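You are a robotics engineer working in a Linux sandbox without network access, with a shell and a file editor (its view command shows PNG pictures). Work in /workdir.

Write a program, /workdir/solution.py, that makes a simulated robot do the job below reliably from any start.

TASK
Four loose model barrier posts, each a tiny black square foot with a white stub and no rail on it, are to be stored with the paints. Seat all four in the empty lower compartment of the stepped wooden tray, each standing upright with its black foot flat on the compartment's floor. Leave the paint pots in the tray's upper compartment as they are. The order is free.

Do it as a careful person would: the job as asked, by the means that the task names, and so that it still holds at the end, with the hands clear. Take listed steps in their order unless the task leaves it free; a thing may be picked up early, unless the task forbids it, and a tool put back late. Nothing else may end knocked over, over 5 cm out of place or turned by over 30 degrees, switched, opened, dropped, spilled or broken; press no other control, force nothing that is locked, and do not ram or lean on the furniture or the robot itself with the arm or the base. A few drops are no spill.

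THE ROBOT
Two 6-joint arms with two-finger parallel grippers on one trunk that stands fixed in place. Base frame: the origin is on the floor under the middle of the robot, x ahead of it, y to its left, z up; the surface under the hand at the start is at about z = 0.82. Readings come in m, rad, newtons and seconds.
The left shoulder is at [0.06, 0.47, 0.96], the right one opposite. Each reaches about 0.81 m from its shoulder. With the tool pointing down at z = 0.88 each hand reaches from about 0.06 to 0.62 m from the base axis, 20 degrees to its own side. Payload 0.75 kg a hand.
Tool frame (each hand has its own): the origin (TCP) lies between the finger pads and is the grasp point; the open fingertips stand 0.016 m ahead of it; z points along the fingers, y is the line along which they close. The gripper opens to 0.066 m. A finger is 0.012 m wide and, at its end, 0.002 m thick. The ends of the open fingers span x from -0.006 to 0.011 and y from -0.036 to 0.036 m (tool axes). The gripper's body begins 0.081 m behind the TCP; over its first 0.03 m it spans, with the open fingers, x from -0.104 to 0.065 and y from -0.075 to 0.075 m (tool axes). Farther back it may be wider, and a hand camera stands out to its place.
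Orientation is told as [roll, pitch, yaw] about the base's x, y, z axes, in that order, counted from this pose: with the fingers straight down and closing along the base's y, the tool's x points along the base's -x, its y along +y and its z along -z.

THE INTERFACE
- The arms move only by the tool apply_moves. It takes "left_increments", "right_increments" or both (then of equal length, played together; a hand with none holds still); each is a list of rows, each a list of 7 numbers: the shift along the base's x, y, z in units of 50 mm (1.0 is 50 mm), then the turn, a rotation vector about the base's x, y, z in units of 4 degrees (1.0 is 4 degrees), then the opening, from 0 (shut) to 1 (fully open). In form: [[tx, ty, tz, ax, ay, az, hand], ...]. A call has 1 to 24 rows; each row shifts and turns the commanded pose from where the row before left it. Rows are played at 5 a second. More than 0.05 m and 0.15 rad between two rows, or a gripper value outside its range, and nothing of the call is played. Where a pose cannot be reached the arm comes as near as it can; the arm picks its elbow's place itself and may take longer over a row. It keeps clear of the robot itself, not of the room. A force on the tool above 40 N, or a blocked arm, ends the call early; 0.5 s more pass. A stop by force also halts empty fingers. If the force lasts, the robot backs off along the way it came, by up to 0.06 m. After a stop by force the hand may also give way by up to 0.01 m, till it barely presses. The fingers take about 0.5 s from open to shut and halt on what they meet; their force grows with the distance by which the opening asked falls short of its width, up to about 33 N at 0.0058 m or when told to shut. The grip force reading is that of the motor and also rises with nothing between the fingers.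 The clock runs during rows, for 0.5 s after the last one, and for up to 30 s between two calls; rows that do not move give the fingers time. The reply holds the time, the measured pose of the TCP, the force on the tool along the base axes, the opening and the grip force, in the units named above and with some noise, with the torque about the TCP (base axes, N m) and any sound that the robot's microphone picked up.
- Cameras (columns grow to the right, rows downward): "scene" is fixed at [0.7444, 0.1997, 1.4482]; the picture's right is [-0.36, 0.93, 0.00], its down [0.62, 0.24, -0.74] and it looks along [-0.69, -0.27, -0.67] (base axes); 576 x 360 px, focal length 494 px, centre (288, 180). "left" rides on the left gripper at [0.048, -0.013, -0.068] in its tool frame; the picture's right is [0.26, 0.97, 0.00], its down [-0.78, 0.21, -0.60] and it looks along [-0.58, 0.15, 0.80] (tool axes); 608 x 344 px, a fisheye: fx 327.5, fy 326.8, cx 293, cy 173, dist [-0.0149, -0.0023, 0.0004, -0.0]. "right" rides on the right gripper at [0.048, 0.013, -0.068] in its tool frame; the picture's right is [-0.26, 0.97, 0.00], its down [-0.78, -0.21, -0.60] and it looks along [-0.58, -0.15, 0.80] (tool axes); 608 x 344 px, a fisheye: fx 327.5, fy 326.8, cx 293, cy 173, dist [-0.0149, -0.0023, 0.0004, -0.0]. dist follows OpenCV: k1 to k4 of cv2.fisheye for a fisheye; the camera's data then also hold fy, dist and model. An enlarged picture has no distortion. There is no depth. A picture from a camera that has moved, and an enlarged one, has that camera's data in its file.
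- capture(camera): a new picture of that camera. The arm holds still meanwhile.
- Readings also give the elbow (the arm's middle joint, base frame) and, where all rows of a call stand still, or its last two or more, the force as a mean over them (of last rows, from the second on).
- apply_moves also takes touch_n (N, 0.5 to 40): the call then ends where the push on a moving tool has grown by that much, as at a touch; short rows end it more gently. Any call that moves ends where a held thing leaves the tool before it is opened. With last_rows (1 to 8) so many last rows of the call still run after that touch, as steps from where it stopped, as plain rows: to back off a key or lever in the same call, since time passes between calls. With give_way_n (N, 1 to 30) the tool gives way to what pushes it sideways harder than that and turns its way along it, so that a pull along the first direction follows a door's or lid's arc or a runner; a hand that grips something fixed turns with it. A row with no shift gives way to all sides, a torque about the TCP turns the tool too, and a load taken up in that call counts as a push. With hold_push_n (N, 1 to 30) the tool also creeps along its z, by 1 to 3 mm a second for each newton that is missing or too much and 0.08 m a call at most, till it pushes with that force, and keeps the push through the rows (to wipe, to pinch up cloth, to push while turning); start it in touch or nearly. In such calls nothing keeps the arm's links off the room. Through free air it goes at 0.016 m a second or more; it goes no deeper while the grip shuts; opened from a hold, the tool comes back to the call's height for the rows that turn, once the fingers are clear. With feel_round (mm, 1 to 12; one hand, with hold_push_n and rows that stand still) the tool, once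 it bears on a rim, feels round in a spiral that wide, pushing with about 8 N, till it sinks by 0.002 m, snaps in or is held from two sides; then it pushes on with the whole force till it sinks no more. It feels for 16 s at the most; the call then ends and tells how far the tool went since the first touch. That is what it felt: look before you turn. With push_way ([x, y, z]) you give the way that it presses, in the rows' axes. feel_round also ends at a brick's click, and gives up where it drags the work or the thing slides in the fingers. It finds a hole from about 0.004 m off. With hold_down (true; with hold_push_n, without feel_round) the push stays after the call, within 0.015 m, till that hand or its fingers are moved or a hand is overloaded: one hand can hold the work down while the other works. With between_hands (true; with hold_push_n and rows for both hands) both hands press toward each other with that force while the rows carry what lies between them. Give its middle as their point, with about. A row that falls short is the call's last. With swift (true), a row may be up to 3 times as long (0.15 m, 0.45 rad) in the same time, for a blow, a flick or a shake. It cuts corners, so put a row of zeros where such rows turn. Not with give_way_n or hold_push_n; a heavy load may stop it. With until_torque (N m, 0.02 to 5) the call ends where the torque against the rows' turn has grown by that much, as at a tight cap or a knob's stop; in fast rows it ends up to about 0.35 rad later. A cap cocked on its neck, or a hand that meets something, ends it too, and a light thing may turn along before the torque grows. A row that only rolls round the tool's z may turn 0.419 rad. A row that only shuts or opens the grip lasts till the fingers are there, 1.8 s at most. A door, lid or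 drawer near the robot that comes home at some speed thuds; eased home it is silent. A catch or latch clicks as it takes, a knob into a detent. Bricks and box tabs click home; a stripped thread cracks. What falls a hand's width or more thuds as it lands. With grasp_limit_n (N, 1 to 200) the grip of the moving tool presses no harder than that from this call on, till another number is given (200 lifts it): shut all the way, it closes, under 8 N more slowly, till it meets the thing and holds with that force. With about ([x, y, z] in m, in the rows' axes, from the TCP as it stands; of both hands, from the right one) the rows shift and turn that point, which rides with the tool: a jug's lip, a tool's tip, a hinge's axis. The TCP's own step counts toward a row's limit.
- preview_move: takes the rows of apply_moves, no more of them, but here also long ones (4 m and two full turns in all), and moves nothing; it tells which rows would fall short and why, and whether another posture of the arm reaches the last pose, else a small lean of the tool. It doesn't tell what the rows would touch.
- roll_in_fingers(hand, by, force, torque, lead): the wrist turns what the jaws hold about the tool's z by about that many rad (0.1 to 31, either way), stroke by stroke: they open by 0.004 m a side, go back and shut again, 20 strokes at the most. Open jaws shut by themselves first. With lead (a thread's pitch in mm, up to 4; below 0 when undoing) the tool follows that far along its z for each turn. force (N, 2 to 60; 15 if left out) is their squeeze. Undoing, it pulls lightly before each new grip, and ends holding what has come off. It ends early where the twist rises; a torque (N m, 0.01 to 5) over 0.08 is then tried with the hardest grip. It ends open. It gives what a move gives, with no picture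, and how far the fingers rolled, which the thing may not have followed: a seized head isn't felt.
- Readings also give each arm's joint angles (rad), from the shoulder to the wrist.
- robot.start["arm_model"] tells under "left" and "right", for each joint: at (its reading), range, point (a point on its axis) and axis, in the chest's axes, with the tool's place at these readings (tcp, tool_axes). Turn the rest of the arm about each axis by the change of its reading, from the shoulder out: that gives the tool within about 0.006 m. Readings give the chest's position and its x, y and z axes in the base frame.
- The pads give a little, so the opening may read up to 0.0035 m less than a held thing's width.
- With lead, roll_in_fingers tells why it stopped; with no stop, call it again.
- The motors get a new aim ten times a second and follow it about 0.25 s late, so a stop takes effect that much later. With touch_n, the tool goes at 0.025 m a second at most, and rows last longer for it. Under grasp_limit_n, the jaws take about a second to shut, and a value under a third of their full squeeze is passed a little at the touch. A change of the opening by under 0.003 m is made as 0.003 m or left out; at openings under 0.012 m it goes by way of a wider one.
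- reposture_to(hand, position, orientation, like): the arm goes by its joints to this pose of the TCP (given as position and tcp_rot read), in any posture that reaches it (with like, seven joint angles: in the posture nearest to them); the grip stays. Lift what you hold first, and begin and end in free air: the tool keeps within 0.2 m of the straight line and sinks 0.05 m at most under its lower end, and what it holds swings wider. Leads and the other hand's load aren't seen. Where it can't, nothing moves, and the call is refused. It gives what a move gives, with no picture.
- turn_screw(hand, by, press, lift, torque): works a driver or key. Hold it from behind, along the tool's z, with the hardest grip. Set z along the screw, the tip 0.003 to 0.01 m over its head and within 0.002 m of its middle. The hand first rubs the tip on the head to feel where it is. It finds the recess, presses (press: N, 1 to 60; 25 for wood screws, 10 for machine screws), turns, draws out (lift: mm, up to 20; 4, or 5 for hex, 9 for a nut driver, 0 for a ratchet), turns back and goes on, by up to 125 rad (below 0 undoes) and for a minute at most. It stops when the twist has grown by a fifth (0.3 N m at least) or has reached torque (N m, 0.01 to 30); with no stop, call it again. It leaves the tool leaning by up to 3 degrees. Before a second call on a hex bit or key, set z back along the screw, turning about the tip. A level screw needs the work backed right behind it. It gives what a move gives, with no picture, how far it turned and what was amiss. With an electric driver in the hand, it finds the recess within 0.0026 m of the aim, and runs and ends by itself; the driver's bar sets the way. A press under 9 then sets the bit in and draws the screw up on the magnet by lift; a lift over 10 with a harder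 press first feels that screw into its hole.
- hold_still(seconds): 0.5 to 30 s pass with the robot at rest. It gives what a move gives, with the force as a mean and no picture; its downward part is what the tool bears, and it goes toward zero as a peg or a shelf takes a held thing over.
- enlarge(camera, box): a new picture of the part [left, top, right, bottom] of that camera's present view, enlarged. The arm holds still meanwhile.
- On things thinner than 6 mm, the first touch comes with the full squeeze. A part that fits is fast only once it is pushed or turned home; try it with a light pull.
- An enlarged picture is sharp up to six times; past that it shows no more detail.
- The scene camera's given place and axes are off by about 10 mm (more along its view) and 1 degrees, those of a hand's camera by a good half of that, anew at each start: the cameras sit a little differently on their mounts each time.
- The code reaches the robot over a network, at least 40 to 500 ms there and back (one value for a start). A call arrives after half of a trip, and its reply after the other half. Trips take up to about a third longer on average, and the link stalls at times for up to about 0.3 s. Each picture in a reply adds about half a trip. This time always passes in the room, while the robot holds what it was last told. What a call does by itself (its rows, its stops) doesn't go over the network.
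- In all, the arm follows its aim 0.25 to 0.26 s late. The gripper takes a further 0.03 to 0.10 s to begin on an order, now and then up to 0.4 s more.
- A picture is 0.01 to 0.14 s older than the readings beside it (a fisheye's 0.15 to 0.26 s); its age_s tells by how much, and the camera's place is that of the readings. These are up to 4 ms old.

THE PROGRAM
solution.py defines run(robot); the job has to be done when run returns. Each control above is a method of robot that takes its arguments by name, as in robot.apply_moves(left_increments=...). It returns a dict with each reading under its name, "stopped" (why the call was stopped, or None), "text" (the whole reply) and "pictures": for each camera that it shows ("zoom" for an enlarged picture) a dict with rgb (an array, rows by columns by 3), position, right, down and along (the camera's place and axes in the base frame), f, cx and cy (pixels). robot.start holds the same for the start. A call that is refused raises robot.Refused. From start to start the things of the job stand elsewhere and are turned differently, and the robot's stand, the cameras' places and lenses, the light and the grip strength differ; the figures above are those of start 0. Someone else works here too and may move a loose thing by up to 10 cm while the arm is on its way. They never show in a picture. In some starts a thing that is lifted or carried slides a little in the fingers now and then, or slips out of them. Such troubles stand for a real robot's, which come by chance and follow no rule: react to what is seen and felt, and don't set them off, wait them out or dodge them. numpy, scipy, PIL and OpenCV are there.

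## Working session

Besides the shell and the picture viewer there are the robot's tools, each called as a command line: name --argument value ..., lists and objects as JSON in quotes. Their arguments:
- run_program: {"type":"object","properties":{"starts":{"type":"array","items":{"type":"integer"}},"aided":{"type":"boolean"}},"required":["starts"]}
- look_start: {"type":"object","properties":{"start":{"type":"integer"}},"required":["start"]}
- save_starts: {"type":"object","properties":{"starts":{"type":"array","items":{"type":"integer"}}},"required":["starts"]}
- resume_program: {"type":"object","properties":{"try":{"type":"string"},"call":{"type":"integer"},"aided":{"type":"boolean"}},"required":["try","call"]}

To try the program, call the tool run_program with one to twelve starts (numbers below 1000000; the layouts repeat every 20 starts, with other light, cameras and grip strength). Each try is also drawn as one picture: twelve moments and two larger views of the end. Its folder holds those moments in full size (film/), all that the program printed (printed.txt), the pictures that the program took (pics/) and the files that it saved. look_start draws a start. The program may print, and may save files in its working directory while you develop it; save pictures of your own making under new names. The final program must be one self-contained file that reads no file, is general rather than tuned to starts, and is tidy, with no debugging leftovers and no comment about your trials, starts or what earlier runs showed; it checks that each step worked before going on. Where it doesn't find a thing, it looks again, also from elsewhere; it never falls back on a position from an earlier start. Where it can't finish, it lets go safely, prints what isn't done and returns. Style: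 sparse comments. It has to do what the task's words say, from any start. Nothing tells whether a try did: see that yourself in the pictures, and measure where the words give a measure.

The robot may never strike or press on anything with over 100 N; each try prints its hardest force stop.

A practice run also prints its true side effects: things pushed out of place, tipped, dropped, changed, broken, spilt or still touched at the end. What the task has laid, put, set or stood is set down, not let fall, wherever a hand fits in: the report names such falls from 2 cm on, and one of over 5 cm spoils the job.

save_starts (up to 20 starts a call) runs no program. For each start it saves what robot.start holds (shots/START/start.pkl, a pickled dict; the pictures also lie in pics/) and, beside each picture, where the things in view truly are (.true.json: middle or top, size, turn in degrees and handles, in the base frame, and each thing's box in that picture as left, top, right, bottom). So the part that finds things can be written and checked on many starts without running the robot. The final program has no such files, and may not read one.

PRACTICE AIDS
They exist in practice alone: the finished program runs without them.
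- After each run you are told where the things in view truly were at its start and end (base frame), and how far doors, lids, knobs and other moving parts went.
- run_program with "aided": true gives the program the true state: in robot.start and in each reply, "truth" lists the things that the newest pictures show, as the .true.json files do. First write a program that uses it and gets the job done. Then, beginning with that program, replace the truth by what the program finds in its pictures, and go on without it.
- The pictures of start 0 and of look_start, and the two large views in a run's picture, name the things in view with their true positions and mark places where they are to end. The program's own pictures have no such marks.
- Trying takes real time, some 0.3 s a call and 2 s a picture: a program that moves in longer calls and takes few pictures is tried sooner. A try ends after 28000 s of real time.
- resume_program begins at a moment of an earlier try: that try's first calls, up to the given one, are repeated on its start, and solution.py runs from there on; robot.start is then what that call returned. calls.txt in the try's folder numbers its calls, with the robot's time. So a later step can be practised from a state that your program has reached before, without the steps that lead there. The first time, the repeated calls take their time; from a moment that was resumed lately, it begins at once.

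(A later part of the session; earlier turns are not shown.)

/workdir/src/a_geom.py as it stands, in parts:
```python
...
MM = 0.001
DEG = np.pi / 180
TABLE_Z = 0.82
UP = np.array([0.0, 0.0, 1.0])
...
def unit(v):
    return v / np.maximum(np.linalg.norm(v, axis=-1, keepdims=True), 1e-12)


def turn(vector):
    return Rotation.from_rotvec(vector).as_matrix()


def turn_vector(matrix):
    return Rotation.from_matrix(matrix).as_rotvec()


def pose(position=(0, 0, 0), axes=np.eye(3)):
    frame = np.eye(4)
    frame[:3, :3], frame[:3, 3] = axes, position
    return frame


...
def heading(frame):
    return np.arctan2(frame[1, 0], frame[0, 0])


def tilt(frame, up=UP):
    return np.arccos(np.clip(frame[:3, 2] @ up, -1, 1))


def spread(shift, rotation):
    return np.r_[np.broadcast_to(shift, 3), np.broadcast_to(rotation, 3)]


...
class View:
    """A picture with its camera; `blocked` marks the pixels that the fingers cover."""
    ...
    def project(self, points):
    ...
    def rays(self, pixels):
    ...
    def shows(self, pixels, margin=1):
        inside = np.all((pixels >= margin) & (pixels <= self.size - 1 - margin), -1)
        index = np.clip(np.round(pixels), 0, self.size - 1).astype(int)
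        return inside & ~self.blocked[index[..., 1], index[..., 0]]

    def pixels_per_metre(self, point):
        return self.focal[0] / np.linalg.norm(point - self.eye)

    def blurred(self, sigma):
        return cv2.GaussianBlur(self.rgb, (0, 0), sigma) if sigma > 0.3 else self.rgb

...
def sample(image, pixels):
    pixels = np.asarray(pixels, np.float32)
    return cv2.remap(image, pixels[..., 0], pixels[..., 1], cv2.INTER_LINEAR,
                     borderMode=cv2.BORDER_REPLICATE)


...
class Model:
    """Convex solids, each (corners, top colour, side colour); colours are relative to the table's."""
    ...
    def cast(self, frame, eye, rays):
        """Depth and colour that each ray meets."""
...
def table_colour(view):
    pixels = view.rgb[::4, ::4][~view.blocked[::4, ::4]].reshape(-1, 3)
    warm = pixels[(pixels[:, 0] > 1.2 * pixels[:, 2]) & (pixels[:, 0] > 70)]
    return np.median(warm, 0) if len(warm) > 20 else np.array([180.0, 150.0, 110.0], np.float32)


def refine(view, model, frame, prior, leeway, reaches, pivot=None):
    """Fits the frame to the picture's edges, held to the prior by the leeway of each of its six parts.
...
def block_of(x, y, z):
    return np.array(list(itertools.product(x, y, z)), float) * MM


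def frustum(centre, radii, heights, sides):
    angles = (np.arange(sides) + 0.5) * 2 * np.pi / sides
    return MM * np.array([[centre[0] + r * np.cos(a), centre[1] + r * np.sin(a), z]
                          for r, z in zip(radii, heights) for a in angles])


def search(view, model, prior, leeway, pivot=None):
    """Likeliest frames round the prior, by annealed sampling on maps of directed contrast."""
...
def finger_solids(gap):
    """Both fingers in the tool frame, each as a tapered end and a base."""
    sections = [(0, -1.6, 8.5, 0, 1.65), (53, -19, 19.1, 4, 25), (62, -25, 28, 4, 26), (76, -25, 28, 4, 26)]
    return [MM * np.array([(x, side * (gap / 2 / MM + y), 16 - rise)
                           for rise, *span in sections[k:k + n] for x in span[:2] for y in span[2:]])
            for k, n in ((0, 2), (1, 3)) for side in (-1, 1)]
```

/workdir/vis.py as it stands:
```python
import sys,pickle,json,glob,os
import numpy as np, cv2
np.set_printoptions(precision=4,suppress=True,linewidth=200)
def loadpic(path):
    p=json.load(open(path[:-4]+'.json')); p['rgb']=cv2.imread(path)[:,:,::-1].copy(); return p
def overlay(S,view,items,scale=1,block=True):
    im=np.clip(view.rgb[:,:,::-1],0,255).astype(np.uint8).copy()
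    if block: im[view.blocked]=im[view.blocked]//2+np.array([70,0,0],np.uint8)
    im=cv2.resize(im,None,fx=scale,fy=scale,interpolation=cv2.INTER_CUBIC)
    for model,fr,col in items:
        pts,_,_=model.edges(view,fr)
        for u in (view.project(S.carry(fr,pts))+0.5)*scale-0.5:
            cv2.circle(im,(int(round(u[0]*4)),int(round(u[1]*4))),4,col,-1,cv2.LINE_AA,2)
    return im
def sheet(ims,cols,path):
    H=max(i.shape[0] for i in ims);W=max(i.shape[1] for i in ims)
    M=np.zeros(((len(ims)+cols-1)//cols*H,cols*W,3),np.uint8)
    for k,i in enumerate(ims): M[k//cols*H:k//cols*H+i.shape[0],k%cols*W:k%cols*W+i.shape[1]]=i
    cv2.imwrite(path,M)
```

View /tmp/b.png

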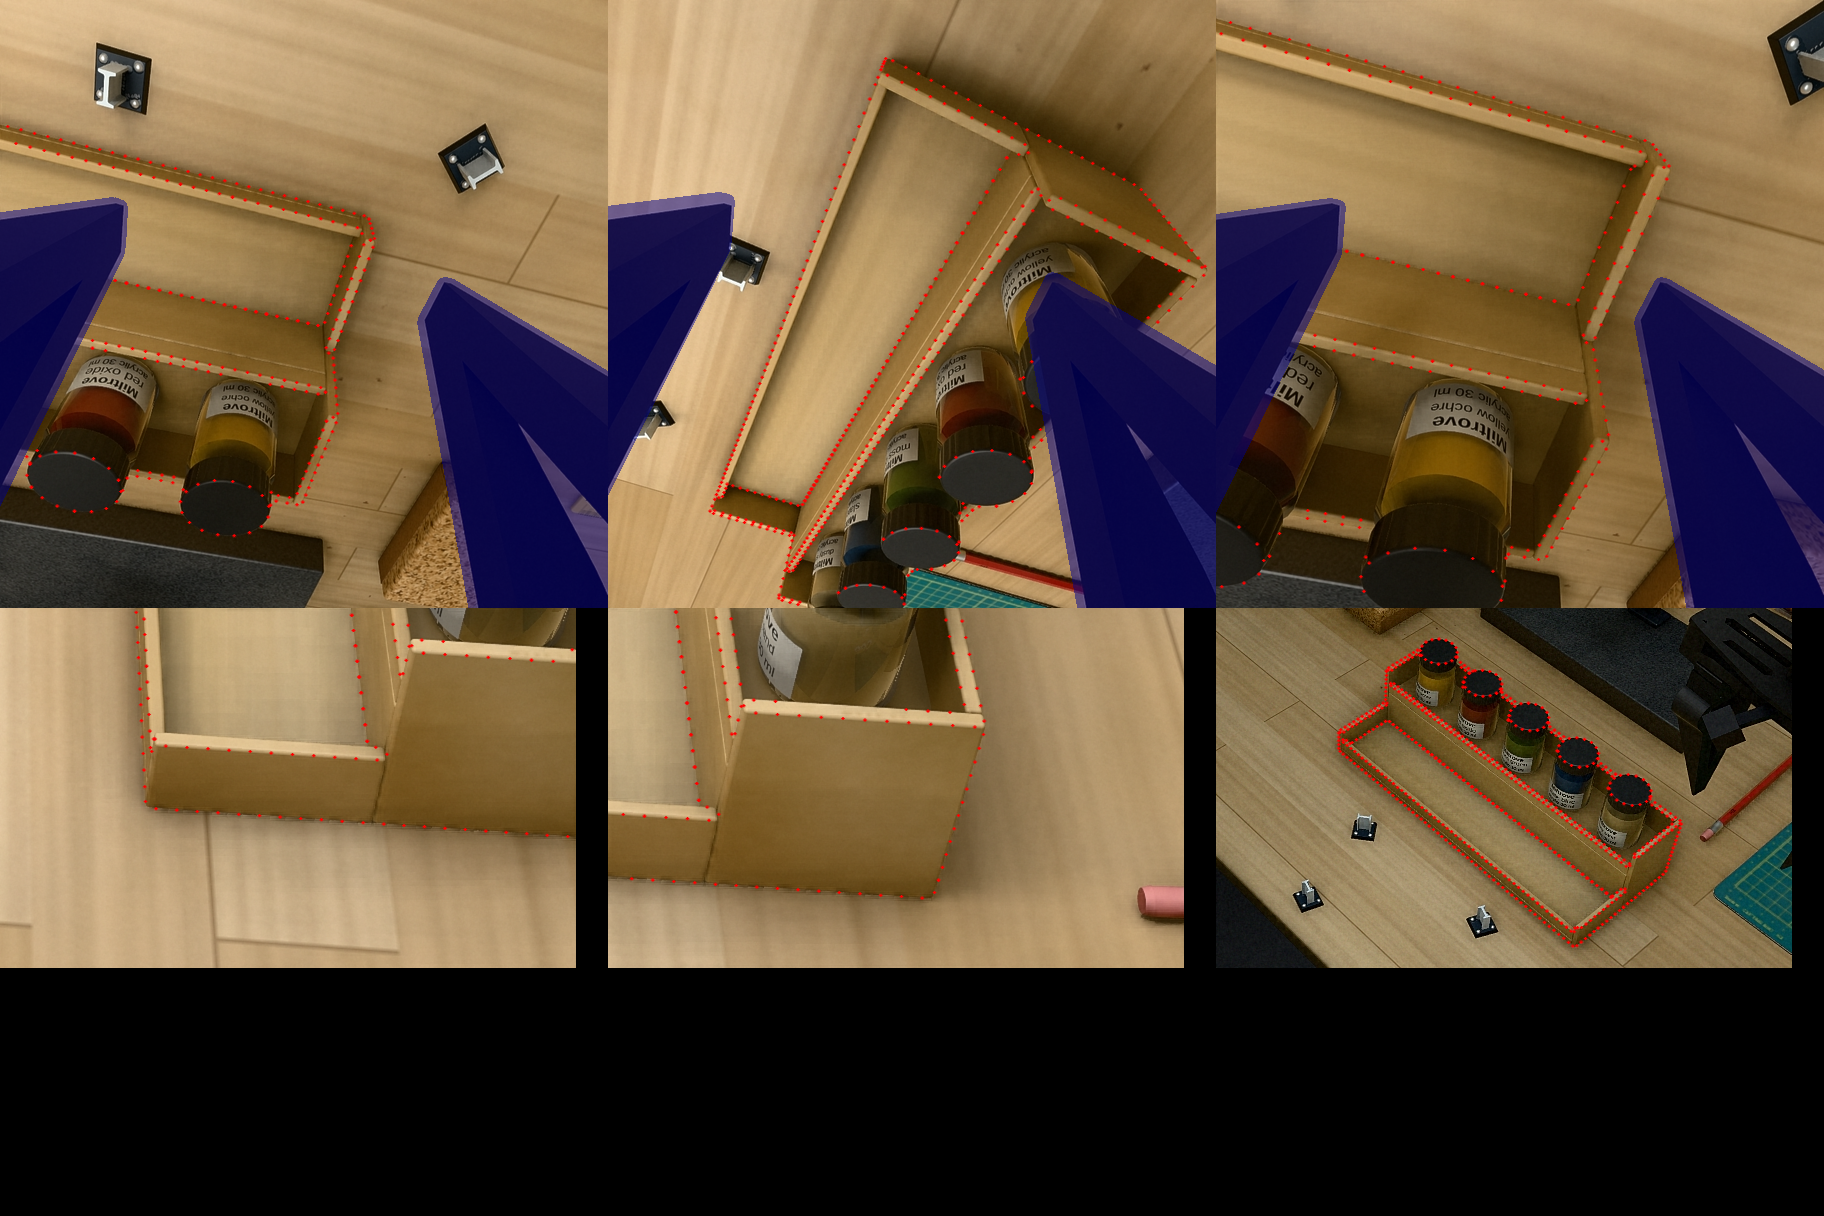

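```bash
cd /workdir; cat > src/b_find.py <<'E'


def finger_model(gap):
    dark = (0.2, 0.17, 0.1)
    model = Model([(corners, dark, dark) for corners in finger_solids(gap)[:2]], 0.8 * MM)
    near_tip = model.points[:, 2] > -6 * MM
    model.points, model.tangents = model.points[near_tip], model.tangents[near_tip]
    return model


def post_model():
    plate, white = ((0.08, 0.15, 0.3), (0.12, 0.12, 0.08)), ((0.95, 1.15, 1.55), (0.7, 0.78, 1.0))
    rivet, stub = (0.8, 0.9, 1.15), (3.2, 18.6)
    solids = [(frustum((0, 0), (13.79, 11.86), (0, 3.2), 4), *plate),
              (block_of((-0.8, 0.8), (-4.6, 4.6), stub), *white)]
    solids += [(block_of((-2.9, 2.9), (4.6 * s, 5.64 * s), stub), *white) for s in (-1, 1)]
    solids += [(frustum(at, (1.4, 0.8), (3.2, 4.2), 8), rivet, rivet)
               for at in itertools.product((-6.3, 6.3), repeat=2)]
    return Model(solids, 1 * MM)


def tray_model():
    """Origin under the middle; x leads from the lower compartment to the pots."""
    wood, unknown = ((1.03, 1.0, 0.85), (0.75, 0.62, 0.38)), (np.nan,) * 3
    inner = (-135.2, 135.2)
    solids = [(block_of((-55, 0.5), inner, (0, 4.1)), (0.95, 0.92, 0.78), wood[1]),
              (block_of((-55, -51.2), inner, (4.1, 15.4)), *wood),
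              (block_of((0.5, 4.2), inner, (4.1, 49)), *wood),
              (block_of((4.2, 51.2), inner, (0, 40)), wood[1], wood[1]),
              (block_of((51.2, 55), inner, (0, 64.7)), *wood)]
    for s in (-1, 1):
        solids += [(block_of((-55, 0.5), (135.2 * s, 139 * s), (0, 24.6)), *wood),
                   (block_of((0.5, 55), (135.2 * s, 139 * s), (0, 64.7)), *wood)]
    for centre in LIDS / MM:
        solids += [(frustum(centre, (17, 17), (40, 82), 12), unknown, unknown),
                   (frustum(centre, (16, 16), (82, centre[2]), 16), (0.2, 0.26, 0.4), (0.13, 0.13, 0.13))]
    return Model(solids, 4 * MM)


LIDS = MM * np.array([(27.5, y, 93) for y in (-104, -52, 0, 52, 104)])
POST, TRAY = post_model(), tray_model()
POST_MIDDLE = np.array([0, 0, 7 * MM])
FLOOR_Z = 4.1 * MM
AREA = ((0.12, 0.72), (-0.5, 0.5))


# ---------------------------------------------------------------- finding things

def level_map(view, z, cell):
    """The picture laid out on the level z: its colours, where it is seen, and the cells' places."""
    grid = np.stack(np.meshgrid(*(np.arange(*span, cell) for span in AREA), [z], indexing="ij"), -1)[:, :, 0]
    pixels = view.project(grid)
    return sample(view.rgb / table_colour(view), pixels), view.shows(pixels), grid


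def peaks_of(score, window, least):
    cells = np.argwhere((score == maximum_filter(score, window)) & (score > least))
    return sorted(map(tuple, cells), key=lambda cell: -score[cell])


def fit_tray(view, prior, leeway, pivot=None):
    """The tray's frame near the prior, or None."""
    fits = [refine(view, TRAY, start, prior, leeway, (8, 5, 3, 2.5), pivot)
            for start in search(view, TRAY, prior, leeway, pivot)[:3]]
    frame, share, found = max(fits, key=lambda fit: fit[1], default=(None, 0, 0))
    return frame if share > 0.5 and found > 70 else None


def find_tray(view, leeway, pivot=None):
    """Looks for the row of dark lids, then fits the whole tray there."""
    cell = 2 * MM
    colours, seen, grid = level_map(view, TABLE_Z + LIDS[0, 2], cell)
    dark = np.where(seen, np.clip((0.55 - colours[..., 0]) / 0.25, 0, 1), 0.3).astype(np.float32)
    spots = cv2.GaussianBlur(dark, (0, 0), 8 * MM / cell) - cv2.GaussianBlur(dark, (0, 0), 20 * MM / cell)
    yaws = np.arange(-60, 61, 3) * DEG
    cells = np.stack(np.meshgrid(*map(np.arange, spots.shape), indexing="ij")[::-1], -1)
    scores = []
    for yaw in yaws:
        along = np.array([np.cos(yaw), -np.sin(yaw)]) * 26 * MM / cell
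        scores.append(sum(sample(spots, cells + k * along) * (-0.8 if k % 2 else 1) for k in range(-5, 6)))
    for k, row, column in peaks_of(np.array(scores), (9, 15, 15), 0.1)[:5]:
        axes = turn(UP * yaws[k])
        frame = fit_tray(view, pose(grid[row, column] - axes @ LIDS[2], axes), leeway, pivot)
        if frame is not None:
            return frame
    return None


def post_spots(view, level=TABLE_Z):
    """Places that look like a small dark and white thing on a plain ground, best first."""
    cell = 1.5 * MM
    colours, seen, grid = level_map(view, level + 6 * MM, cell)
    colours[~seen] = 1
    ground = cv2.medianBlur(np.clip(colours * 120, 0, 255).astype(np.uint8), 41) / np.float32(120)
    odd = np.clip(np.abs(colours - ground).sum(2) / 0.8, 0, 1)
    odd = np.maximum(odd, np.clip((colours[..., 2] - colours[..., 0]) / 0.25, 0, 1) * (ground[..., 0] > 0.6))
    blob = cv2.GaussianBlur(odd, (0, 0), 7 * MM / cell) - cv2.GaussianBlur(odd, (0, 0), 16 * MM / cell)
    near = np.ones((17, 17), np.uint8)
    dark = cv2.erode(colours[..., 0], near) < 0.45
    white = cv2.dilate(np.where(colours[..., 2] > 1.12 * colours[..., 0], colours[..., 2], 0), near) > 0.7
    return [grid[at] for at in peaks_of(np.where(seen, blob, 0), 15, 0.17) if dark[at] and white[at]]


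def resting_poses(lying):
    """The post's possible frames on level ground, with its middle over the origin."""
    if lying:
        leans = [turn(np.array(lean) * DEG) for lean in ((102.5, 0, 0), (0, 110.2, 0))]
        attitudes = [turn(UP * yaw * DEG) @ lean for lean in leans for yaw in range(0, 360, 15)]
    else:
        attitudes = [turn(UP * yaw * DEG) for yaw in range(0, 180, 10)]
    return [pose(np.r_[-(axes @ POST_MIDDLE)[:2], -(POST.corners @ axes[2]).min()], axes) for axes in attitudes]


def facing(view, point, size, cell):
    """An undistorted cut of the view round the point, in colours relative to the table's."""
    along = unit(point - view.eye)
    right = unit(np.cross(view.axes[1], along))
    cut = View(dict(rgb=np.zeros((size, size, 3)), position=view.eye, right=right, down=np.cross(along, right),
                    along=along, f=np.linalg.norm(point - view.eye) / cell, cx=size / 2, cy=size / 2))
    cut.grid = cut.rays(np.stack(np.meshgrid(np.arange(size), np.arange(size)), -1))
    pixels = view.project(view.eye + cut.grid)
    cut.rgb = sample(view.blurred(0.4 * cell * view.pixels_per_metre(point)), pixels) / table_colour(view)
    cut.rgb[~view.shows(pixels)] = 1
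    return cut


def match_post(view, point, radius, ground):
    """The resting post that best matches the picture near the point: (frame, likeness)."""
    cell, size = 0.6 * MM, 60
    middle = point + POST_MIDDLE
    wide, small = facing(view, middle, size + 2 * int(radius / cell) + 10, cell), facing(view, middle, size, cell)
    blur = max(0.8, 0.6 / (cell * view.pixels_per_metre(point)))
    best = (None, -1.0)
    for lying in (False, True):
        for rest in resting_poses(lying):
            frame = pose(point, ground) @ rest
            drawn = POST.cast(frame, view.eye, small.grid.reshape(-1, 3))[1].reshape(size, size, 3)
            drawn = cv2.GaussianBlur(drawn.astype(np.float32), (0, 0), blur)
            for side in (size - 6, size, size + 6):
                scores = cv2.matchTemplate(wide.rgb, cv2.resize(drawn, (side, side)), cv2.TM_CCOEFF_NORMED)
                _, likeness, _, corner = cv2.minMaxLoc(scores)
                if likeness > best[1]:
                    ray = wide.rays(np.array(corner) + (side - 1) / 2)
                    found = view.eye + ray * np.linalg.norm(middle - view.eye) * size / side
                    best = (pose(found - middle) @ frame, likeness)
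        if best[1] > 0.85:
            break
    return best


def fit_post(view, start, leeway):
    """The post's frame from its edges in a close picture, or None."""
    reaches = np.maximum(np.array([2.0, 1.4, 1.0, 0.7, 0.5, 0.4]) * MM * view.pixels_per_metre(start[:3, 3]), 2.5)
    frame, share, found = refine(view, POST, start, start, leeway, reaches)
    return frame if share > 0.55 and found > 60 else None
E
cat > t_find.py <<'E'
from vis import *
import time
cat=lambda *f:''.join(open('src/'+x).read() for x in f)
import types; S=types.ModuleType('S'); exec(cat('a_geom.py','b_find.py'),S.__dict__); globals().update({k:v for k,v in S.__dict__.items() if not k.startswith('__')})
def truth(s,root='shots'):
    posts={};tray=None
    for c in ['scene','left','right']:
        for t in json.load(open(f'{root}/{s}/pics/000_{c}.true.json'))['things']:
            if t['name']=='barrier post': posts[tuple(t['centre'])]=t['yaw']
            if t['name']=='paint rack front row': tray=np.array(t['top'])+[0.0255,0,-0.004]
    return posts,tray
if __name__=='__main__':
  for s in map(int,sys.argv[1:]) if len(sys.argv)>1 else range(20):
    d=pickle.load(open(f'shots/{s}/start.pkl','rb')); posts,tr=truth(s)
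    v=View(d['pictures']['scene'])
    t0=time.time(); f=find_tray(v,spread(0.008,[0.5*DEG,0.5*DEG,2*DEG])); t1=time.time()
    print(s,'tray',None if f is None else ((f[:3,3]-tr)*1e3).round(1),None if f is None else (np.degrees(turn_vector(f[:3,:3])).round(1),np.round(refine(v,TRAY,f,f,spread(0.008,0.01),[2.5])[1:],2)),round(t1-t0,1))
    out=[]
    for p in post_spots(v):
        p=p-[0,0,0.006]; fr,lk=match_post(v,p,0.008,np.eye(3))
        P=np.array(list(posts)); k=np.linalg.norm(P[:,:2]-p[:2],axis=1).argmin(); e=np.linalg.norm(P[k,:2]-p[:2])
        out.append(f'OK{k} {lk:.2f} e{e*1e3:.0f} y{(np.degrees(heading(fr))-list(posts.values())[k]+90)%180-90:.0f}{" LY" if tilt(fr)>1 else ""}' if e<0.03 else f'x({p[0]:.2f},{p[1]:.2f}) {lk:.2f}')
    print('    ',' | '.join(out),round(time.time()-t1,1))
E
python3 t_find.py
```

```text
0 tray None None 9.3
     x(0.48,-0.35) 0.50 | x(0.22,0.43) 0.58 | OK0 0.86 e20 y2 LY | x(0.48,-0.18) 0.46 | x(0.42,0.09) 0.56 | OK3 0.85 e22 y-2 | x(0.52,-0.17) 0.44 | OK1 0.89 e22 y3 | x(0.56,-0.28) 0.45 | x(0.36,-0.13) 0.62 | x(0.42,0.04) 0.60 | x(0.38,0.06) 0.55 | x(0.41,-0.01) 0.60 | x(0.39,-0.00) 0.57 | x(0.21,0.00) 0.51 | x(0.41,-0.07) 0.61 | x(0.38,-0.06) 0.57 | x(0.38,-0.15) 0.51 | x(0.38,-0.11) 0.49 | x(0.40,-0.13) 0.56 | x(0.24,-0.05) 0.64 16.6
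1 tray [ -8.7   6.9 -16.6] (array([-0.3, -0. , -0. ]), array([  0.75, 533.  ])) 3.4
     x(0.67,-0.03) 0.53 | OK0 0.94 e15 y-3 | x(0.23,-0.23) 0.44 | x(0.23,-0.42) 0.46 | OK3 0.86 e3 y-1 | OK1 0.76 e11 y20 LY | x(0.17,-0.40) 0.55 | x(0.70,0.12) 0.42 | x(0.49,0.20) 0.57 | OK2 0.89 e6 y-3 | x(0.40,0.42) 0.60 | x(0.29,-0.23) 0.53 | x(0.24,0.05) 0.51 | x(0.38,0.42) 0.54 | x(0.67,0.18) 0.58 | x(0.41,0.34) 0.53 | x(0.38,0.44) 0.55 | x(0.23,-0.07) 0.46 | x(0.29,-0.12) 0.44 | x(0.48,0.04) 0.46 | x(0.48,0.15) 0.47 | x(0.48,0.10) 0.43 | x(0.48,-0.02) 0.44 | x(0.12,-0.39) 0.61 | x(0.24,0.22) 0.49 | x(0.24,0.30) 0.49 | x(0.23,0.49) 0.57 | x(0.23,-0.29) 0.43 | x(0.23,-0.34) 0.43 | x(0.24,0.37) 0.51 | x(0.24,0.40) 0.51 | x(0.24,0.43) 0.52 | x(0.23,0.02) 0.47 | x(0.67,0.14) 0.44 26.7
2 tray [9.9 5.3 3.4] (array([ 0.3, -0.7,  0.3]), array([  0.89, 722.  ])) 3.1
     x(0.53,-0.39) 0.64 | x(0.19,-0.25) 0.58 | x(0.36,-0.39) 0.55 | OK3 0.87 e10 y1 | x(0.59,-0.28) 0.61 | x(0.48,-0.18) 0.44 | x(0.66,-0.16) 0.46 | x(0.67,-0.09) 0.46 | x(0.57,-0.08) 0.62 | x(0.56,0.42) 0.38 | x(0.66,0.42) 0.49 | x(0.46,0.18) 0.62 | OK1 0.90 e11 y1 | x(0.42,-0.45) 0.58 | x(0.27,0.37) 0.59 | x(0.72,0.32) 0.61 | x(0.72,0.14) 0.56 | x(0.72,0.30) 0.42 | x(0.52,0.19) 0.57 | x(0.59,0.06) 0.53 | x(0.48,-0.33) 0.57 | x(0.59,0.50) 0.47 | OK2 0.85 e11 y3 | x(0.70,0.46) 0.47 | x(0.41,0.15) 0.55 | OK0 0.87 e11 y-3 | x(0.63,-0.08) 0.51 | x(0.59,-0.20) 0.49 | x(0.64,-0.22) 0.43 | x(0.32,0.45) 0.65 | x(0.47,-0.29) 0.54 | x(0.72,0.22) 0.51 | x(0.30,0.45) 0.55 | x(0.43,-0.34) 0.60 | x(0.69,0.39) 0.60 | x(0.53,0.06) 0.58 | x(0.53,0.12) 0.56 | x(0.53,0.00) 0.57 | x(0.53,-0.06) 0.58 | x(0.47,0.08) 0.41 | x(0.51,0.48) 0.67 | x(0.51,0.36) 0.60 | x(0.46,-0.03) 0.46 | x(0.29,0.48) 0.56 | x(0.46,0.14) 0.40 | x(0.31,0.36) 0.54 | x(0.52,0.03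) 0.49 | x(0.59,0.39) 0.49 | x(0.46,0.03) 0.42 | x(0.46,-0.08) 0.41 | x(0.52,0.09) 0.50 | x(0.54,-0.13) 0.65 | x(0.52,0.42) 0.47 | x(0.51,-0.03) 0.47 | x(0.54,0.45) 0.57 | OK0 0.47 e24 y77 LY | x(0.39,-0.34) 0.46 | x(0.20,-0.16) 0.42 | x(0.57,0.47) 0.47 | x(0.65,-0.02) 0.48 | x(0.52,0.15) 0.53 47.9
3 tray [18.8  5.8 11.9] (array([ 0.2, -0.4,  0.2]), array([  0.74, 399.  ])) 3.2
     x(0.18,-0.19) 0.46 | OK1 0.88 e17 y0 | OK0 0.88 e16 y0 | x(0.48,0.07) 0.57 | x(0.24,-0.40) 0.57 | OK3 0.87 e18 y-2 | x(0.24,0.05) 0.48 | x(0.45,-0.04) 0.59 | x(0.12,-0.20) 0.74 | OK2 0.86 e16 y1 | x(0.47,0.01) 0.51 | x(0.24,0.14) 0.43 | x(0.24,0.11) 0.41 | x(0.24,0.09) 0.42 | x(0.45,0.22) 0.53 | x(0.25,-0.05) 0.47 | x(0.44,0.17) 0.48 | x(0.17,-0.14) 0.59 | x(0.22,-0.13) 0.49 11.9
4 tray [-4.  -9.5 -2.8] (array([ 0. , -0.3,  0.7]), array([  0.73, 528.  ])) 2.7
     OK0 0.85 e14 y0 | OK1 0.89 e13 y1 | OK3 0.84 e11 y5 | OK2 0.83 e12 y1 | x(0.18,0.24) 0.45 | x(0.27,0.42) 0.58 | x(0.30,0.42) 0.58 | x(0.28,0.44) 0.56 | x(0.40,-0.16) 0.58 | x(0.38,-0.11) 0.46 | x(0.41,-0.07) 0.59 | x(0.19,0.48) 0.49 | x(0.41,-0.02) 0.57 | x(0.41,0.04) 0.59 | x(0.37,-0.05) 0.45 | x(0.40,-0.13) 0.51 | x(0.37,0.00) 0.45 | x(0.38,0.12) 0.46 | x(0.18,0.36) 0.44 13.0
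5 tray [-7.8  6.9  6.3] (array([ 0.5,  0.7, -0.2]), array([  0.75, 498.  ])) 3.6
     OK3 0.88 e10 y1 | x(0.52,-0.24) 0.48 | OK2 0.86 e14 y-5 | x(0.20,-0.48) 0.59 | OK0 0.86 e21 y-3 | OK1 0.89 e18 y1 | x(0.62,-0.05) 0.65 | x(0.22,-0.22) 0.47 | x(0.59,-0.18) 0.47 | x(0.70,0.28) 0.59 | x(0.22,0.29) 0.51 | x(0.51,-0.18) 0.43 | x(0.65,0.16) 0.44 | x(0.22,-0.06) 0.46 | x(0.22,-0.28) 0.45 | x(0.15,-0.40) 0.58 | x(0.22,0.44) 0.53 | x(0.42,0.24) 0.55 | x(0.22,-0.36) 0.44 | x(0.66,-0.05) 0.51 | x(0.22,-0.40) 0.44 | x(0.22,0.17) 0.49 | x(0.72,0.45) 0.64 | x(0.22,0.10) 0.48 | x(0.22,0.21) 0.50 | x(0.41,0.07) 0.62 | x(0.35,0.38) 0.56 | x(0.22,0.07) 0.47 | x(0.62,0.20) 0.63 | x(0.22,0.14) 0.49 | x(0.22,-0.02) 0.47 | x(0.34,0.47) 0.58 | x(0.62,0.15) 0.48 | x(0.22,0.02) 0.47 | x(0.41,0.01) 0.61 | x(0.71,0.36) 0.59 | x(0.32,0.47) 0.51 | x(0.70,0.33) 0.64 | x(0.41,0.19) 0.52 | x(0.42,-0.07) 0.55 | x(0.31,0.50) 0.56 28.6
6 tray [-3.2 -8.9  3.5] (array([0.1, 0.7, 1.1]), array([  0.84, 539.  ])) 3.3
     x(0.62,0.12) 0.50 | x(0.64,-0.36) 0.64 | x(0.57,-0.09) 0.61 | OK3 0.85 e13 y13 LY | x(0.53,-0.14) 0.51 | x(0.22,0.48) 0.45 | x(0.67,-0.22) 0.61 | OK1 0.88 e13 y3 | x(0.23,0.07) 0.47 | x(0.24,-0.13) 0.49 | x(0.24,-0.18) 0.49 | x(0.62,0.04) 0.45 | x(0.41,-0.03) 0.49 | OK2 0.86 e14 y-4 | x(0.63,-0.03) 0.53 | x(0.65,0.03) 0.48 | x(0.23,0.24) 0.45 | x(0.23,-0.08) 0.48 | x(0.23,-0.05) 0.48 | x(0.23,-0.01) 0.47 | x(0.46,0.12) 0.39 | x(0.41,-0.15) 0.51 | OK0 0.90 e13 y-6 LY | x(0.22,0.43) 0.43 | x(0.22,0.37) 0.44 | x(0.41,0.03) 0.53 | x(0.66,-0.06) 0.54 | x(0.23,0.29) 0.45 | x(0.12,-0.02) 0.52 | x(0.41,-0.09) 0.51 | x(0.69,-0.14) 0.51 | x(0.67,-0.11) 0.53 22.7
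7 tray [-6.7 -4.5 -2.2] (array([ 0.5, -0.2, -0.1]), array([  0.74, 590.  ])) 3.3
     x(0.12,0.01) 0.46 | OK3 0.86 e7 y3 | x(0.67,0.12) 0.52 | OK2 0.88 e5 y-1 | x(0.67,-0.07) 0.54 | OK0 0.86 e6 y3 | OK1 0.85 e6 y0 | x(0.72,0.01) 0.48 | x(0.67,-0.41) 0.52 | x(0.45,-0.14) 0.65 | x(0.28,0.27) 0.60 | x(0.15,-0.10) 0.38 | x(0.15,-0.34) 0.54 | x(0.18,0.04) 0.43 | x(0.45,0.14) 0.59 | x(0.24,-0.46) 0.54 | x(0.57,-0.18) 0.51 | x(0.19,0.46) 0.45 | x(0.52,-0.08) 0.70 | x(0.13,-0.08) 0.62 | x(0.28,0.31) 0.48 | x(0.28,0.22) 0.37 | x(0.48,0.13) 0.49 | x(0.28,0.09) 0.49 | x(0.18,-0.35) 0.46 | x(0.52,-0.03) 0.63 | x(0.21,-0.30) 0.42 | x(0.53,-0.18) 0.61 | x(0.50,-0.18) 0.59 | x(0.52,0.03) 0.60 | x(0.18,-0.06) 0.43 | x(0.23,0.08) 0.42 | x(0.71,-0.28) 0.47 | x(0.18,-0.01) 0.43 | x(0.52,-0.14) 0.63 | x(0.19,-0.12) 0.50 | x(0.56,-0.25) 0.40 | x(0.22,-0.42) 0.54 | x(0.56,-0.50) 0.40 | x(0.52,0.08) 0.50 | x(0.56,-0.32) 0.38 | x(0.50,0.08) 0.47 | x(0.23,0.30) 0.46 28.8
8 tray None None 9.0
     x(0.56,0.40) 0.60 | x(0.69,0.16) 0.40 | x(0.35,0.33) 0.37 | x(0.23,-0.19) 0.53 | x(0.29,0.40) 0.49 | x(0.28,0.45) 0.52 | x(0.35,0.37) 0.38 | x(0.48,0.48) 0.51 | x(0.71,-0.06) 0.64 | x(0.50,-0.07) 0.56 | OK0 0.80 e11 y3 | OK2 0.89 e9 y2 | x(0.45,0.47) 0.47 | OK3 0.88 e14 y-2 | OK1 0.89 e10 y2 | x(0.49,0.24) 0.48 | x(0.31,0.25) 0.50 | x(0.70,0.43) 0.63 | x(0.48,-0.08) 0.54 | x(0.39,0.28) 0.52 | x(0.60,0.47) 0.53 | x(0.31,0.18) 0.48 | x(0.47,0.04) 0.46 | x(0.47,-0.01) 0.49 | x(0.34,0.11) 0.62 | x(0.18,0.46) 0.49 | x(0.72,0.32) 0.67 | x(0.36,0.20) 0.45 | x(0.19,0.25) 0.45 | x(0.68,0.22) 0.56 | x(0.39,0.22) 0.54 | x(0.26,0.45) 0.55 | x(0.62,0.20) 0.61 | x(0.65,0.22) 0.45 | x(0.43,0.38) 0.47 | x(0.72,0.35) 0.63 | x(0.32,0.29) 0.46 | x(0.52,-0.17) 0.56 | x(0.19,0.42) 0.41 | x(0.19,0.38) 0.42 | x(0.19,0.34) 0.42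 | x(0.38,0.19) 0.47 | x(0.71,0.39) 0.60 33.5
9 tray [ 2.2 19.3  3.3] (array([ 0.5,  0.3, -1.3]), array([  0.81, 523.  ])) 4.1
     OK3 0.89 e25 y-6 | OK0 0.89 e22 y1 | OK1 0.89 e23 y-1 | x(0.57,-0.38) 0.48 | x(0.22,0.42) 0.56 | x(0.23,0.18) 0.43 | OK2 0.88 e24 y-2 | x(0.29,0.17) 0.52 | x(0.57,-0.16) 0.45 | x(0.50,0.12) 0.53 | x(0.51,0.10) 0.60 | x(0.70,-0.20) 0.47 | x(0.23,0.03) 0.44 | x(0.68,-0.16) 0.44 | x(0.29,0.08) 0.50 | x(0.51,0.05) 0.59 | x(0.51,-0.06) 0.58 | x(0.51,-0.01) 0.57 | x(0.48,-0.06) 0.48 | x(0.50,-0.13) 0.54 | x(0.57,-0.23) 0.38 | x(0.23,-0.23) 0.46 | x(0.57,-0.30) 0.36 | x(0.23,-0.27) 0.46 | x(0.23,-0.06) 0.45 | x(0.23,-0.33) 0.47 | x(0.23,-0.18) 0.46 | x(0.23,-0.10) 0.45 19.2
10 tray [-1.8 -6.7  3.9] (array([ 0.4,  0.1, -1. ]), array([  0.67, 430.  ])) 2.8
     x(0.24,0.41) 0.55 | x(0.52,-0.41) 0.51 | OK0 0.88 e10 y-1 | OK3 0.81 e11 y-1 | OK2 0.87 e8 y-4 | x(0.52,-0.19) 0.49 | x(0.55,-0.19) 0.47 | x(0.23,-0.27) 0.46 | x(0.23,-0.32) 0.47 | x(0.23,-0.36) 0.47 | x(0.23,-0.25) 0.46 | OK1 0.89 e9 y-8 LY | x(0.24,0.10) 0.45 | x(0.24,0.23) 0.45 | x(0.60,-0.35) 0.43 | x(0.23,-0.43) 0.48 | x(0.23,-0.50) 0.48 | x(0.24,0.20) 0.45 | x(0.24,0.30) 0.45 | x(0.23,-0.05) 0.44 | x(0.24,0.14) 0.45 | x(0.24,0.27) 0.44 | x(0.23,-0.17) 0.46 | x(0.43,-0.17) 0.54 | x(0.23,-0.12) 0.44 | x(0.43,-0.14) 0.56 | x(0.44,0.04) 0.54 | x(0.44,-0.02) 0.55 | x(0.39,-0.15) 0.51 | x(0.41,0.06) 0.48 | x(0.43,0.09) 0.52 | x(0.41,-0.00) 0.47 | x(0.41,-0.06) 0.48 23.2
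11 tray [ 8.2 -8.3 -3.2] (array([ 0.2, -0.1,  0.5]), array([  0.79, 567.  ])) 3.6
     OK3 0.86 e13 y1 | x(0.17,-0.02) 0.41 | OK1 0.90 e12 y1 | OK0 0.88 e12 y6 | x(0.23,0.22) 0.43 | x(0.69,-0.08) 0.55 | x(0.59,-0.48) 0.45 | OK2 0.82 e14 y17 LY | x(0.17,0.03) 0.47 | x(0.29,0.23) 0.50 | x(0.70,-0.18) 0.46 | x(0.18,-0.19) 0.45 | x(0.59,-0.18) 0.46 | x(0.29,0.28) 0.64 | x(0.30,0.13) 0.47 | x(0.52,-0.05) 0.62 | x(0.23,0.06) 0.44 | x(0.13,-0.05) 0.52 | x(0.52,0.01) 0.61 | x(0.18,-0.07) 0.47 | x(0.22,0.43) 0.46 | x(0.18,-0.27) 0.52 | x(0.58,-0.32) 0.37 | x(0.58,-0.25) 0.38 | x(0.52,0.07) 0.56 | x(0.14,0.01) 0.48 | x(0.50,0.07) 0.46 | x(0.22,-0.18) 0.53 21.0
12 tray [-11.5  -3.2   5. ] (array([-0.5, -0.1, -0.6]), array([  0.83, 586.  ])) 3.4
     x(0.57,-0.00) 0.51 | OK3 0.87 e17 y2 | x(0.38,-0.30) 0.53 | x(0.60,-0.24) 0.47 | x(0.57,-0.14) 0.56 | OK2 0.86 e14 y-3 | x(0.62,-0.14) 0.71 | OK0 0.87 e8 y2 | x(0.34,-0.21) 0.62 | x(0.51,-0.20) 0.65 | x(0.17,0.20) 0.47 | x(0.17,-0.25) 0.50 | x(0.60,-0.08) 0.43 | x(0.17,-0.01) 0.47 | x(0.46,-0.24) 0.48 | OK1 0.58 e7 y88 LY | x(0.37,-0.13) 0.50 | x(0.36,-0.18) 0.51 | x(0.37,-0.06) 0.49 | x(0.39,-0.07) 0.56 | x(0.39,-0.13) 0.56 | x(0.41,-0.27) 0.54 | x(0.41,0.03) 0.40 | x(0.56,-0.09) 0.44 | x(0.37,0.03) 0.42 | x(0.36,-0.23) 0.50 | x(0.45,-0.38) 0.38 20.2
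13 tray None None 9.1
     OK2 0.86 e8 y5 | OK3 0.88 e11 y3 | OK0 0.86 e11 y-8 | OK1 0.85 e7 y2 | x(0.12,-0.15) 0.54 | x(0.17,-0.06) 0.47 | x(0.24,0.48) 0.44 | x(0.17,-0.24) 0.46 | x(0.24,-0.08) 0.46 | x(0.36,0.43) 0.61 | x(0.23,0.27) 0.45 | x(0.20,-0.12) 0.58 | x(0.22,0.04) 0.42 | x(0.25,0.02) 0.47 | x(0.23,0.37) 0.53 | x(0.25,0.37) 0.58 | x(0.22,0.34) 0.55 | x(0.23,-0.09) 0.45 | x(0.12,-0.20) 0.52 | x(0.12,-0.18) 0.52 | x(0.45,-0.06) 0.53 | x(0.46,-0.04) 0.58 | x(0.48,0.01) 0.59 | x(0.43,0.11) 0.44 | x(0.47,0.07) 0.56 17.6
14 tray [ 6.  48.2 13.6] (array([0.2, 0.4, 0.7]), array([  0.57, 353.  ])) 3.6
     OK3 0.82 e18 y19 LY | OK2 0.87 e14 y0 | x(0.58,-0.33) 0.51 | x(0.67,-0.19) 0.50 | x(0.22,0.18) 0.43 | x(0.49,-0.20) 0.56 | x(0.58,-0.19) 0.48 | OK1 0.88 e12 y1 | OK0 0.86 e10 y5 | x(0.22,0.02) 0.44 | x(0.28,0.18) 0.53 | x(0.28,0.07) 0.47 | x(0.51,0.01) 0.57 | x(0.51,-0.11) 0.58 | x(0.48,-0.17) 0.57 | x(0.51,-0.05) 0.56 | x(0.48,-0.04) 0.48 | x(0.51,0.07) 0.54 | x(0.23,-0.13) 0.45 | x(0.22,0.24) 0.43 | x(0.23,-0.24) 0.46 | x(0.23,-0.07) 0.45 | x(0.23,-0.18) 0.46 | x(0.23,-0.34) 0.48 | x(0.22,0.32) 0.43 | x(0.22,0.27) 0.43 | x(0.23,-0.32) 0.47 | x(0.23,-0.44) 0.49 | x(0.51,-0.17) 0.58 | x(0.23,-0.42) 0.49 | x(0.23,-0.04) 0.45 | x(0.22,0.37) 0.44 | x(0.23,-0.39) 0.48 | x(0.48,0.08) 0.45 25.2
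15 tray [ 1.1 -6.8 15.9] (array([-0.5,  0.5, -0.8]), array([  0.78, 497.  ])) 5.3
     OK3 0.84 e14 y3 | OK2 0.85 e6 y-1 | OK0 0.86 e4 y1 | OK1 0.88 e4 y1 | x(0.20,-0.44) 0.57 | x(0.22,-0.12) 0.44 | x(0.28,-0.00) 0.50 | x(0.27,-0.11) 0.51 | x(0.14,-0.02) 0.47 | x(0.22,0.03) 0.44 | x(0.12,0.07) 0.42 | x(0.51,0.01) 0.61 | x(0.51,-0.05) 0.56 | x(0.48,0.21) 0.53 | x(0.51,0.06) 0.54 | x(0.51,0.12) 0.51 | x(0.15,-0.07) 0.46 | x(0.47,0.16) 0.45 | x(0.12,-0.00) 0.52 | x(0.12,0.03) 0.41 | x(0.21,-0.38) 0.44 | x(0.21,-0.20) 0.44 | x(0.21,-0.32) 0.43 | x(0.21,-0.18) 0.45 | x(0.21,-0.26) 0.44 19.6
16 tray [11.2 -5.5 -7.8] (array([ 0.1, -0.4,  0.2]), array([  0.87, 682.  ])) 4.1
     x(0.30,0.41) 0.55 | OK3 0.87 e7 y1 | x(0.18,0.25) 0.61 | x(0.55,0.07) 0.46 | x(0.56,-0.15) 0.47 | OK2 0.87 e1 y-3 | x(0.69,-0.43) 0.59 | x(0.67,-0.40) 0.62 | x(0.58,-0.39) 0.71 | OK1 0.88 e4 y3 | x(0.72,0.30) 0.50 | OK0 0.78 e3 y7 | x(0.72,-0.48) 0.45 | x(0.67,-0.30) 0.58 | x(0.38,0.47) 0.53 | x(0.63,-0.21) 0.65 | x(0.48,-0.13) 0.66 | OK0 0.42 e23 y-18 LY | x(0.40,0.19) 0.53 | x(0.54,-0.11) 0.48 | x(0.60,-0.37) 0.49 | x(0.71,-0.02) 0.51 | x(0.57,-0.11) 0.50 | x(0.48,0.06) 0.44 | x(0.60,-0.30) 0.61 | x(0.48,0.01) 0.42 | x(0.58,-0.35) 0.50 | x(0.72,-0.35) 0.44 | x(0.48,-0.04) 0.50 | x(0.67,-0.36) 0.34 | x(0.62,-0.27) 0.59 | x(0.47,0.09) 0.53 | x(0.67,-0.18) 0.35 | x(0.46,-0.41) 0.48 | x(0.68,-0.12) 0.45 | x(0.47,-0.46) 0.48 | x(0.47,-0.02) 0.57 | x(0.47,-0.08) 0.52 | x(0.47,-0.44) 0.48 30.6
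17 tray [ 4.5 15.2 -6. ] (array([ 0.5, -0.6, -0.1]), array([  0.74, 508.  ])) 4.2
     OK3 0.86 e16 y-1 | OK2 0.88 e16 y3 | OK0 0.85 e12 y-5 | OK1 0.88 e15 y3 | x(0.18,-0.39) 0.53 | x(0.68,0.26) 0.61 | x(0.66,0.19) 0.40 | x(0.24,0.41) 0.50 | x(0.25,-0.17) 0.51 | x(0.12,-0.37) 0.64 | x(0.63,0.19) 0.49 | x(0.63,0.26) 0.56 | x(0.69,0.24) 0.47 | x(0.26,-0.06) 0.53 | x(0.24,0.49) 0.57 | x(0.63,0.23) 0.50 | x(0.24,-0.03) 0.44 | x(0.24,0.46) 0.51 12.8
18 tray [6.9 0.5 0. ] (array([-0.2, -0.2, -0.1]), array([  0.73, 463.  ])) 4.3
     OK0 0.86 e9 y3 | OK1 0.88 e9 y2 | OK2 0.85 e10 y0 | OK3 0.85 e9 y-2 | x(0.19,-0.35) 0.53 | x(0.50,-0.10) 0.50 | x(0.23,-0.11) 0.42 | x(0.21,-0.36) 0.57 | x(0.30,0.00) 0.45 | x(0.46,-0.13) 0.68 | x(0.23,0.03) 0.43 | x(0.21,0.38) 0.46 | x(0.53,-0.05) 0.55 | x(0.30,-0.09) 0.43 | x(0.41,0.44) 0.61 | x(0.39,0.46) 0.58 | x(0.68,0.19) 0.76 | x(0.39,0.44) 0.56 | x(0.50,0.15) 0.48 | x(0.15,0.31) 0.42 | x(0.23,0.28) 0.55 | x(0.50,0.02) 0.43 | x(0.49,0.08) 0.45 | x(0.50,-0.04) 0.43 | x(0.23,-0.23) 0.41 | x(0.23,-0.25) 0.41 | x(0.53,0.01) 0.55 | x(0.23,-0.16) 0.42 | x(0.23,-0.20) 0.42 22.8
19 tray [-7.7  7.8 -0.9] (array([-0.2, -0.1,  0.2]), array([  0.79, 599.  ])) 3.7
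     OK0 0.90 e8 y0 | OK2 0.86 e8 y1 | OK1 0.88 e10 y-2 | x(0.57,-0.32) 0.45 | x(0.21,-0.23) 0.38 | x(0.21,-0.30) 0.43 | x(0.28,-0.11) 0.46 | x(0.12,-0.01) 0.59 | x(0.67,-0.23) 0.49 | OK3 0.53 e9 y-15 LY | x(0.57,-0.23) 0.45 | x(0.28,-0.33) 0.56 | x(0.67,-0.10) 0.62 | x(0.23,0.17) 0.55 | x(0.21,0.15) 0.46 | x(0.22,0.37) 0.43 | x(0.23,0.26) 0.65 | x(0.16,-0.41) 0.51 | x(0.39,0.39) 0.64 | x(0.70,-0.10) 0.53 | x(0.67,0.07) 0.47 | x(0.37,0.42) 0.60 | x(0.20,-0.05) 0.45 | x(0.25,0.29) 0.52 | x(0.37,0.40) 0.57 | x(0.70,0.05) 0.45 | x(0.25,0.38) 0.55 | x(0.21,0.22) 0.55 | x(0.51,-0.07) 0.61 | x(0.23,0.20) 0.57 | x(0.70,0.08) 0.33 | x(0.21,0.50) 0.49 | x(0.51,0.04) 0.55 | x(0.27,0.30) 0.52 | x(0.51,-0.02) 0.54 27.1
```

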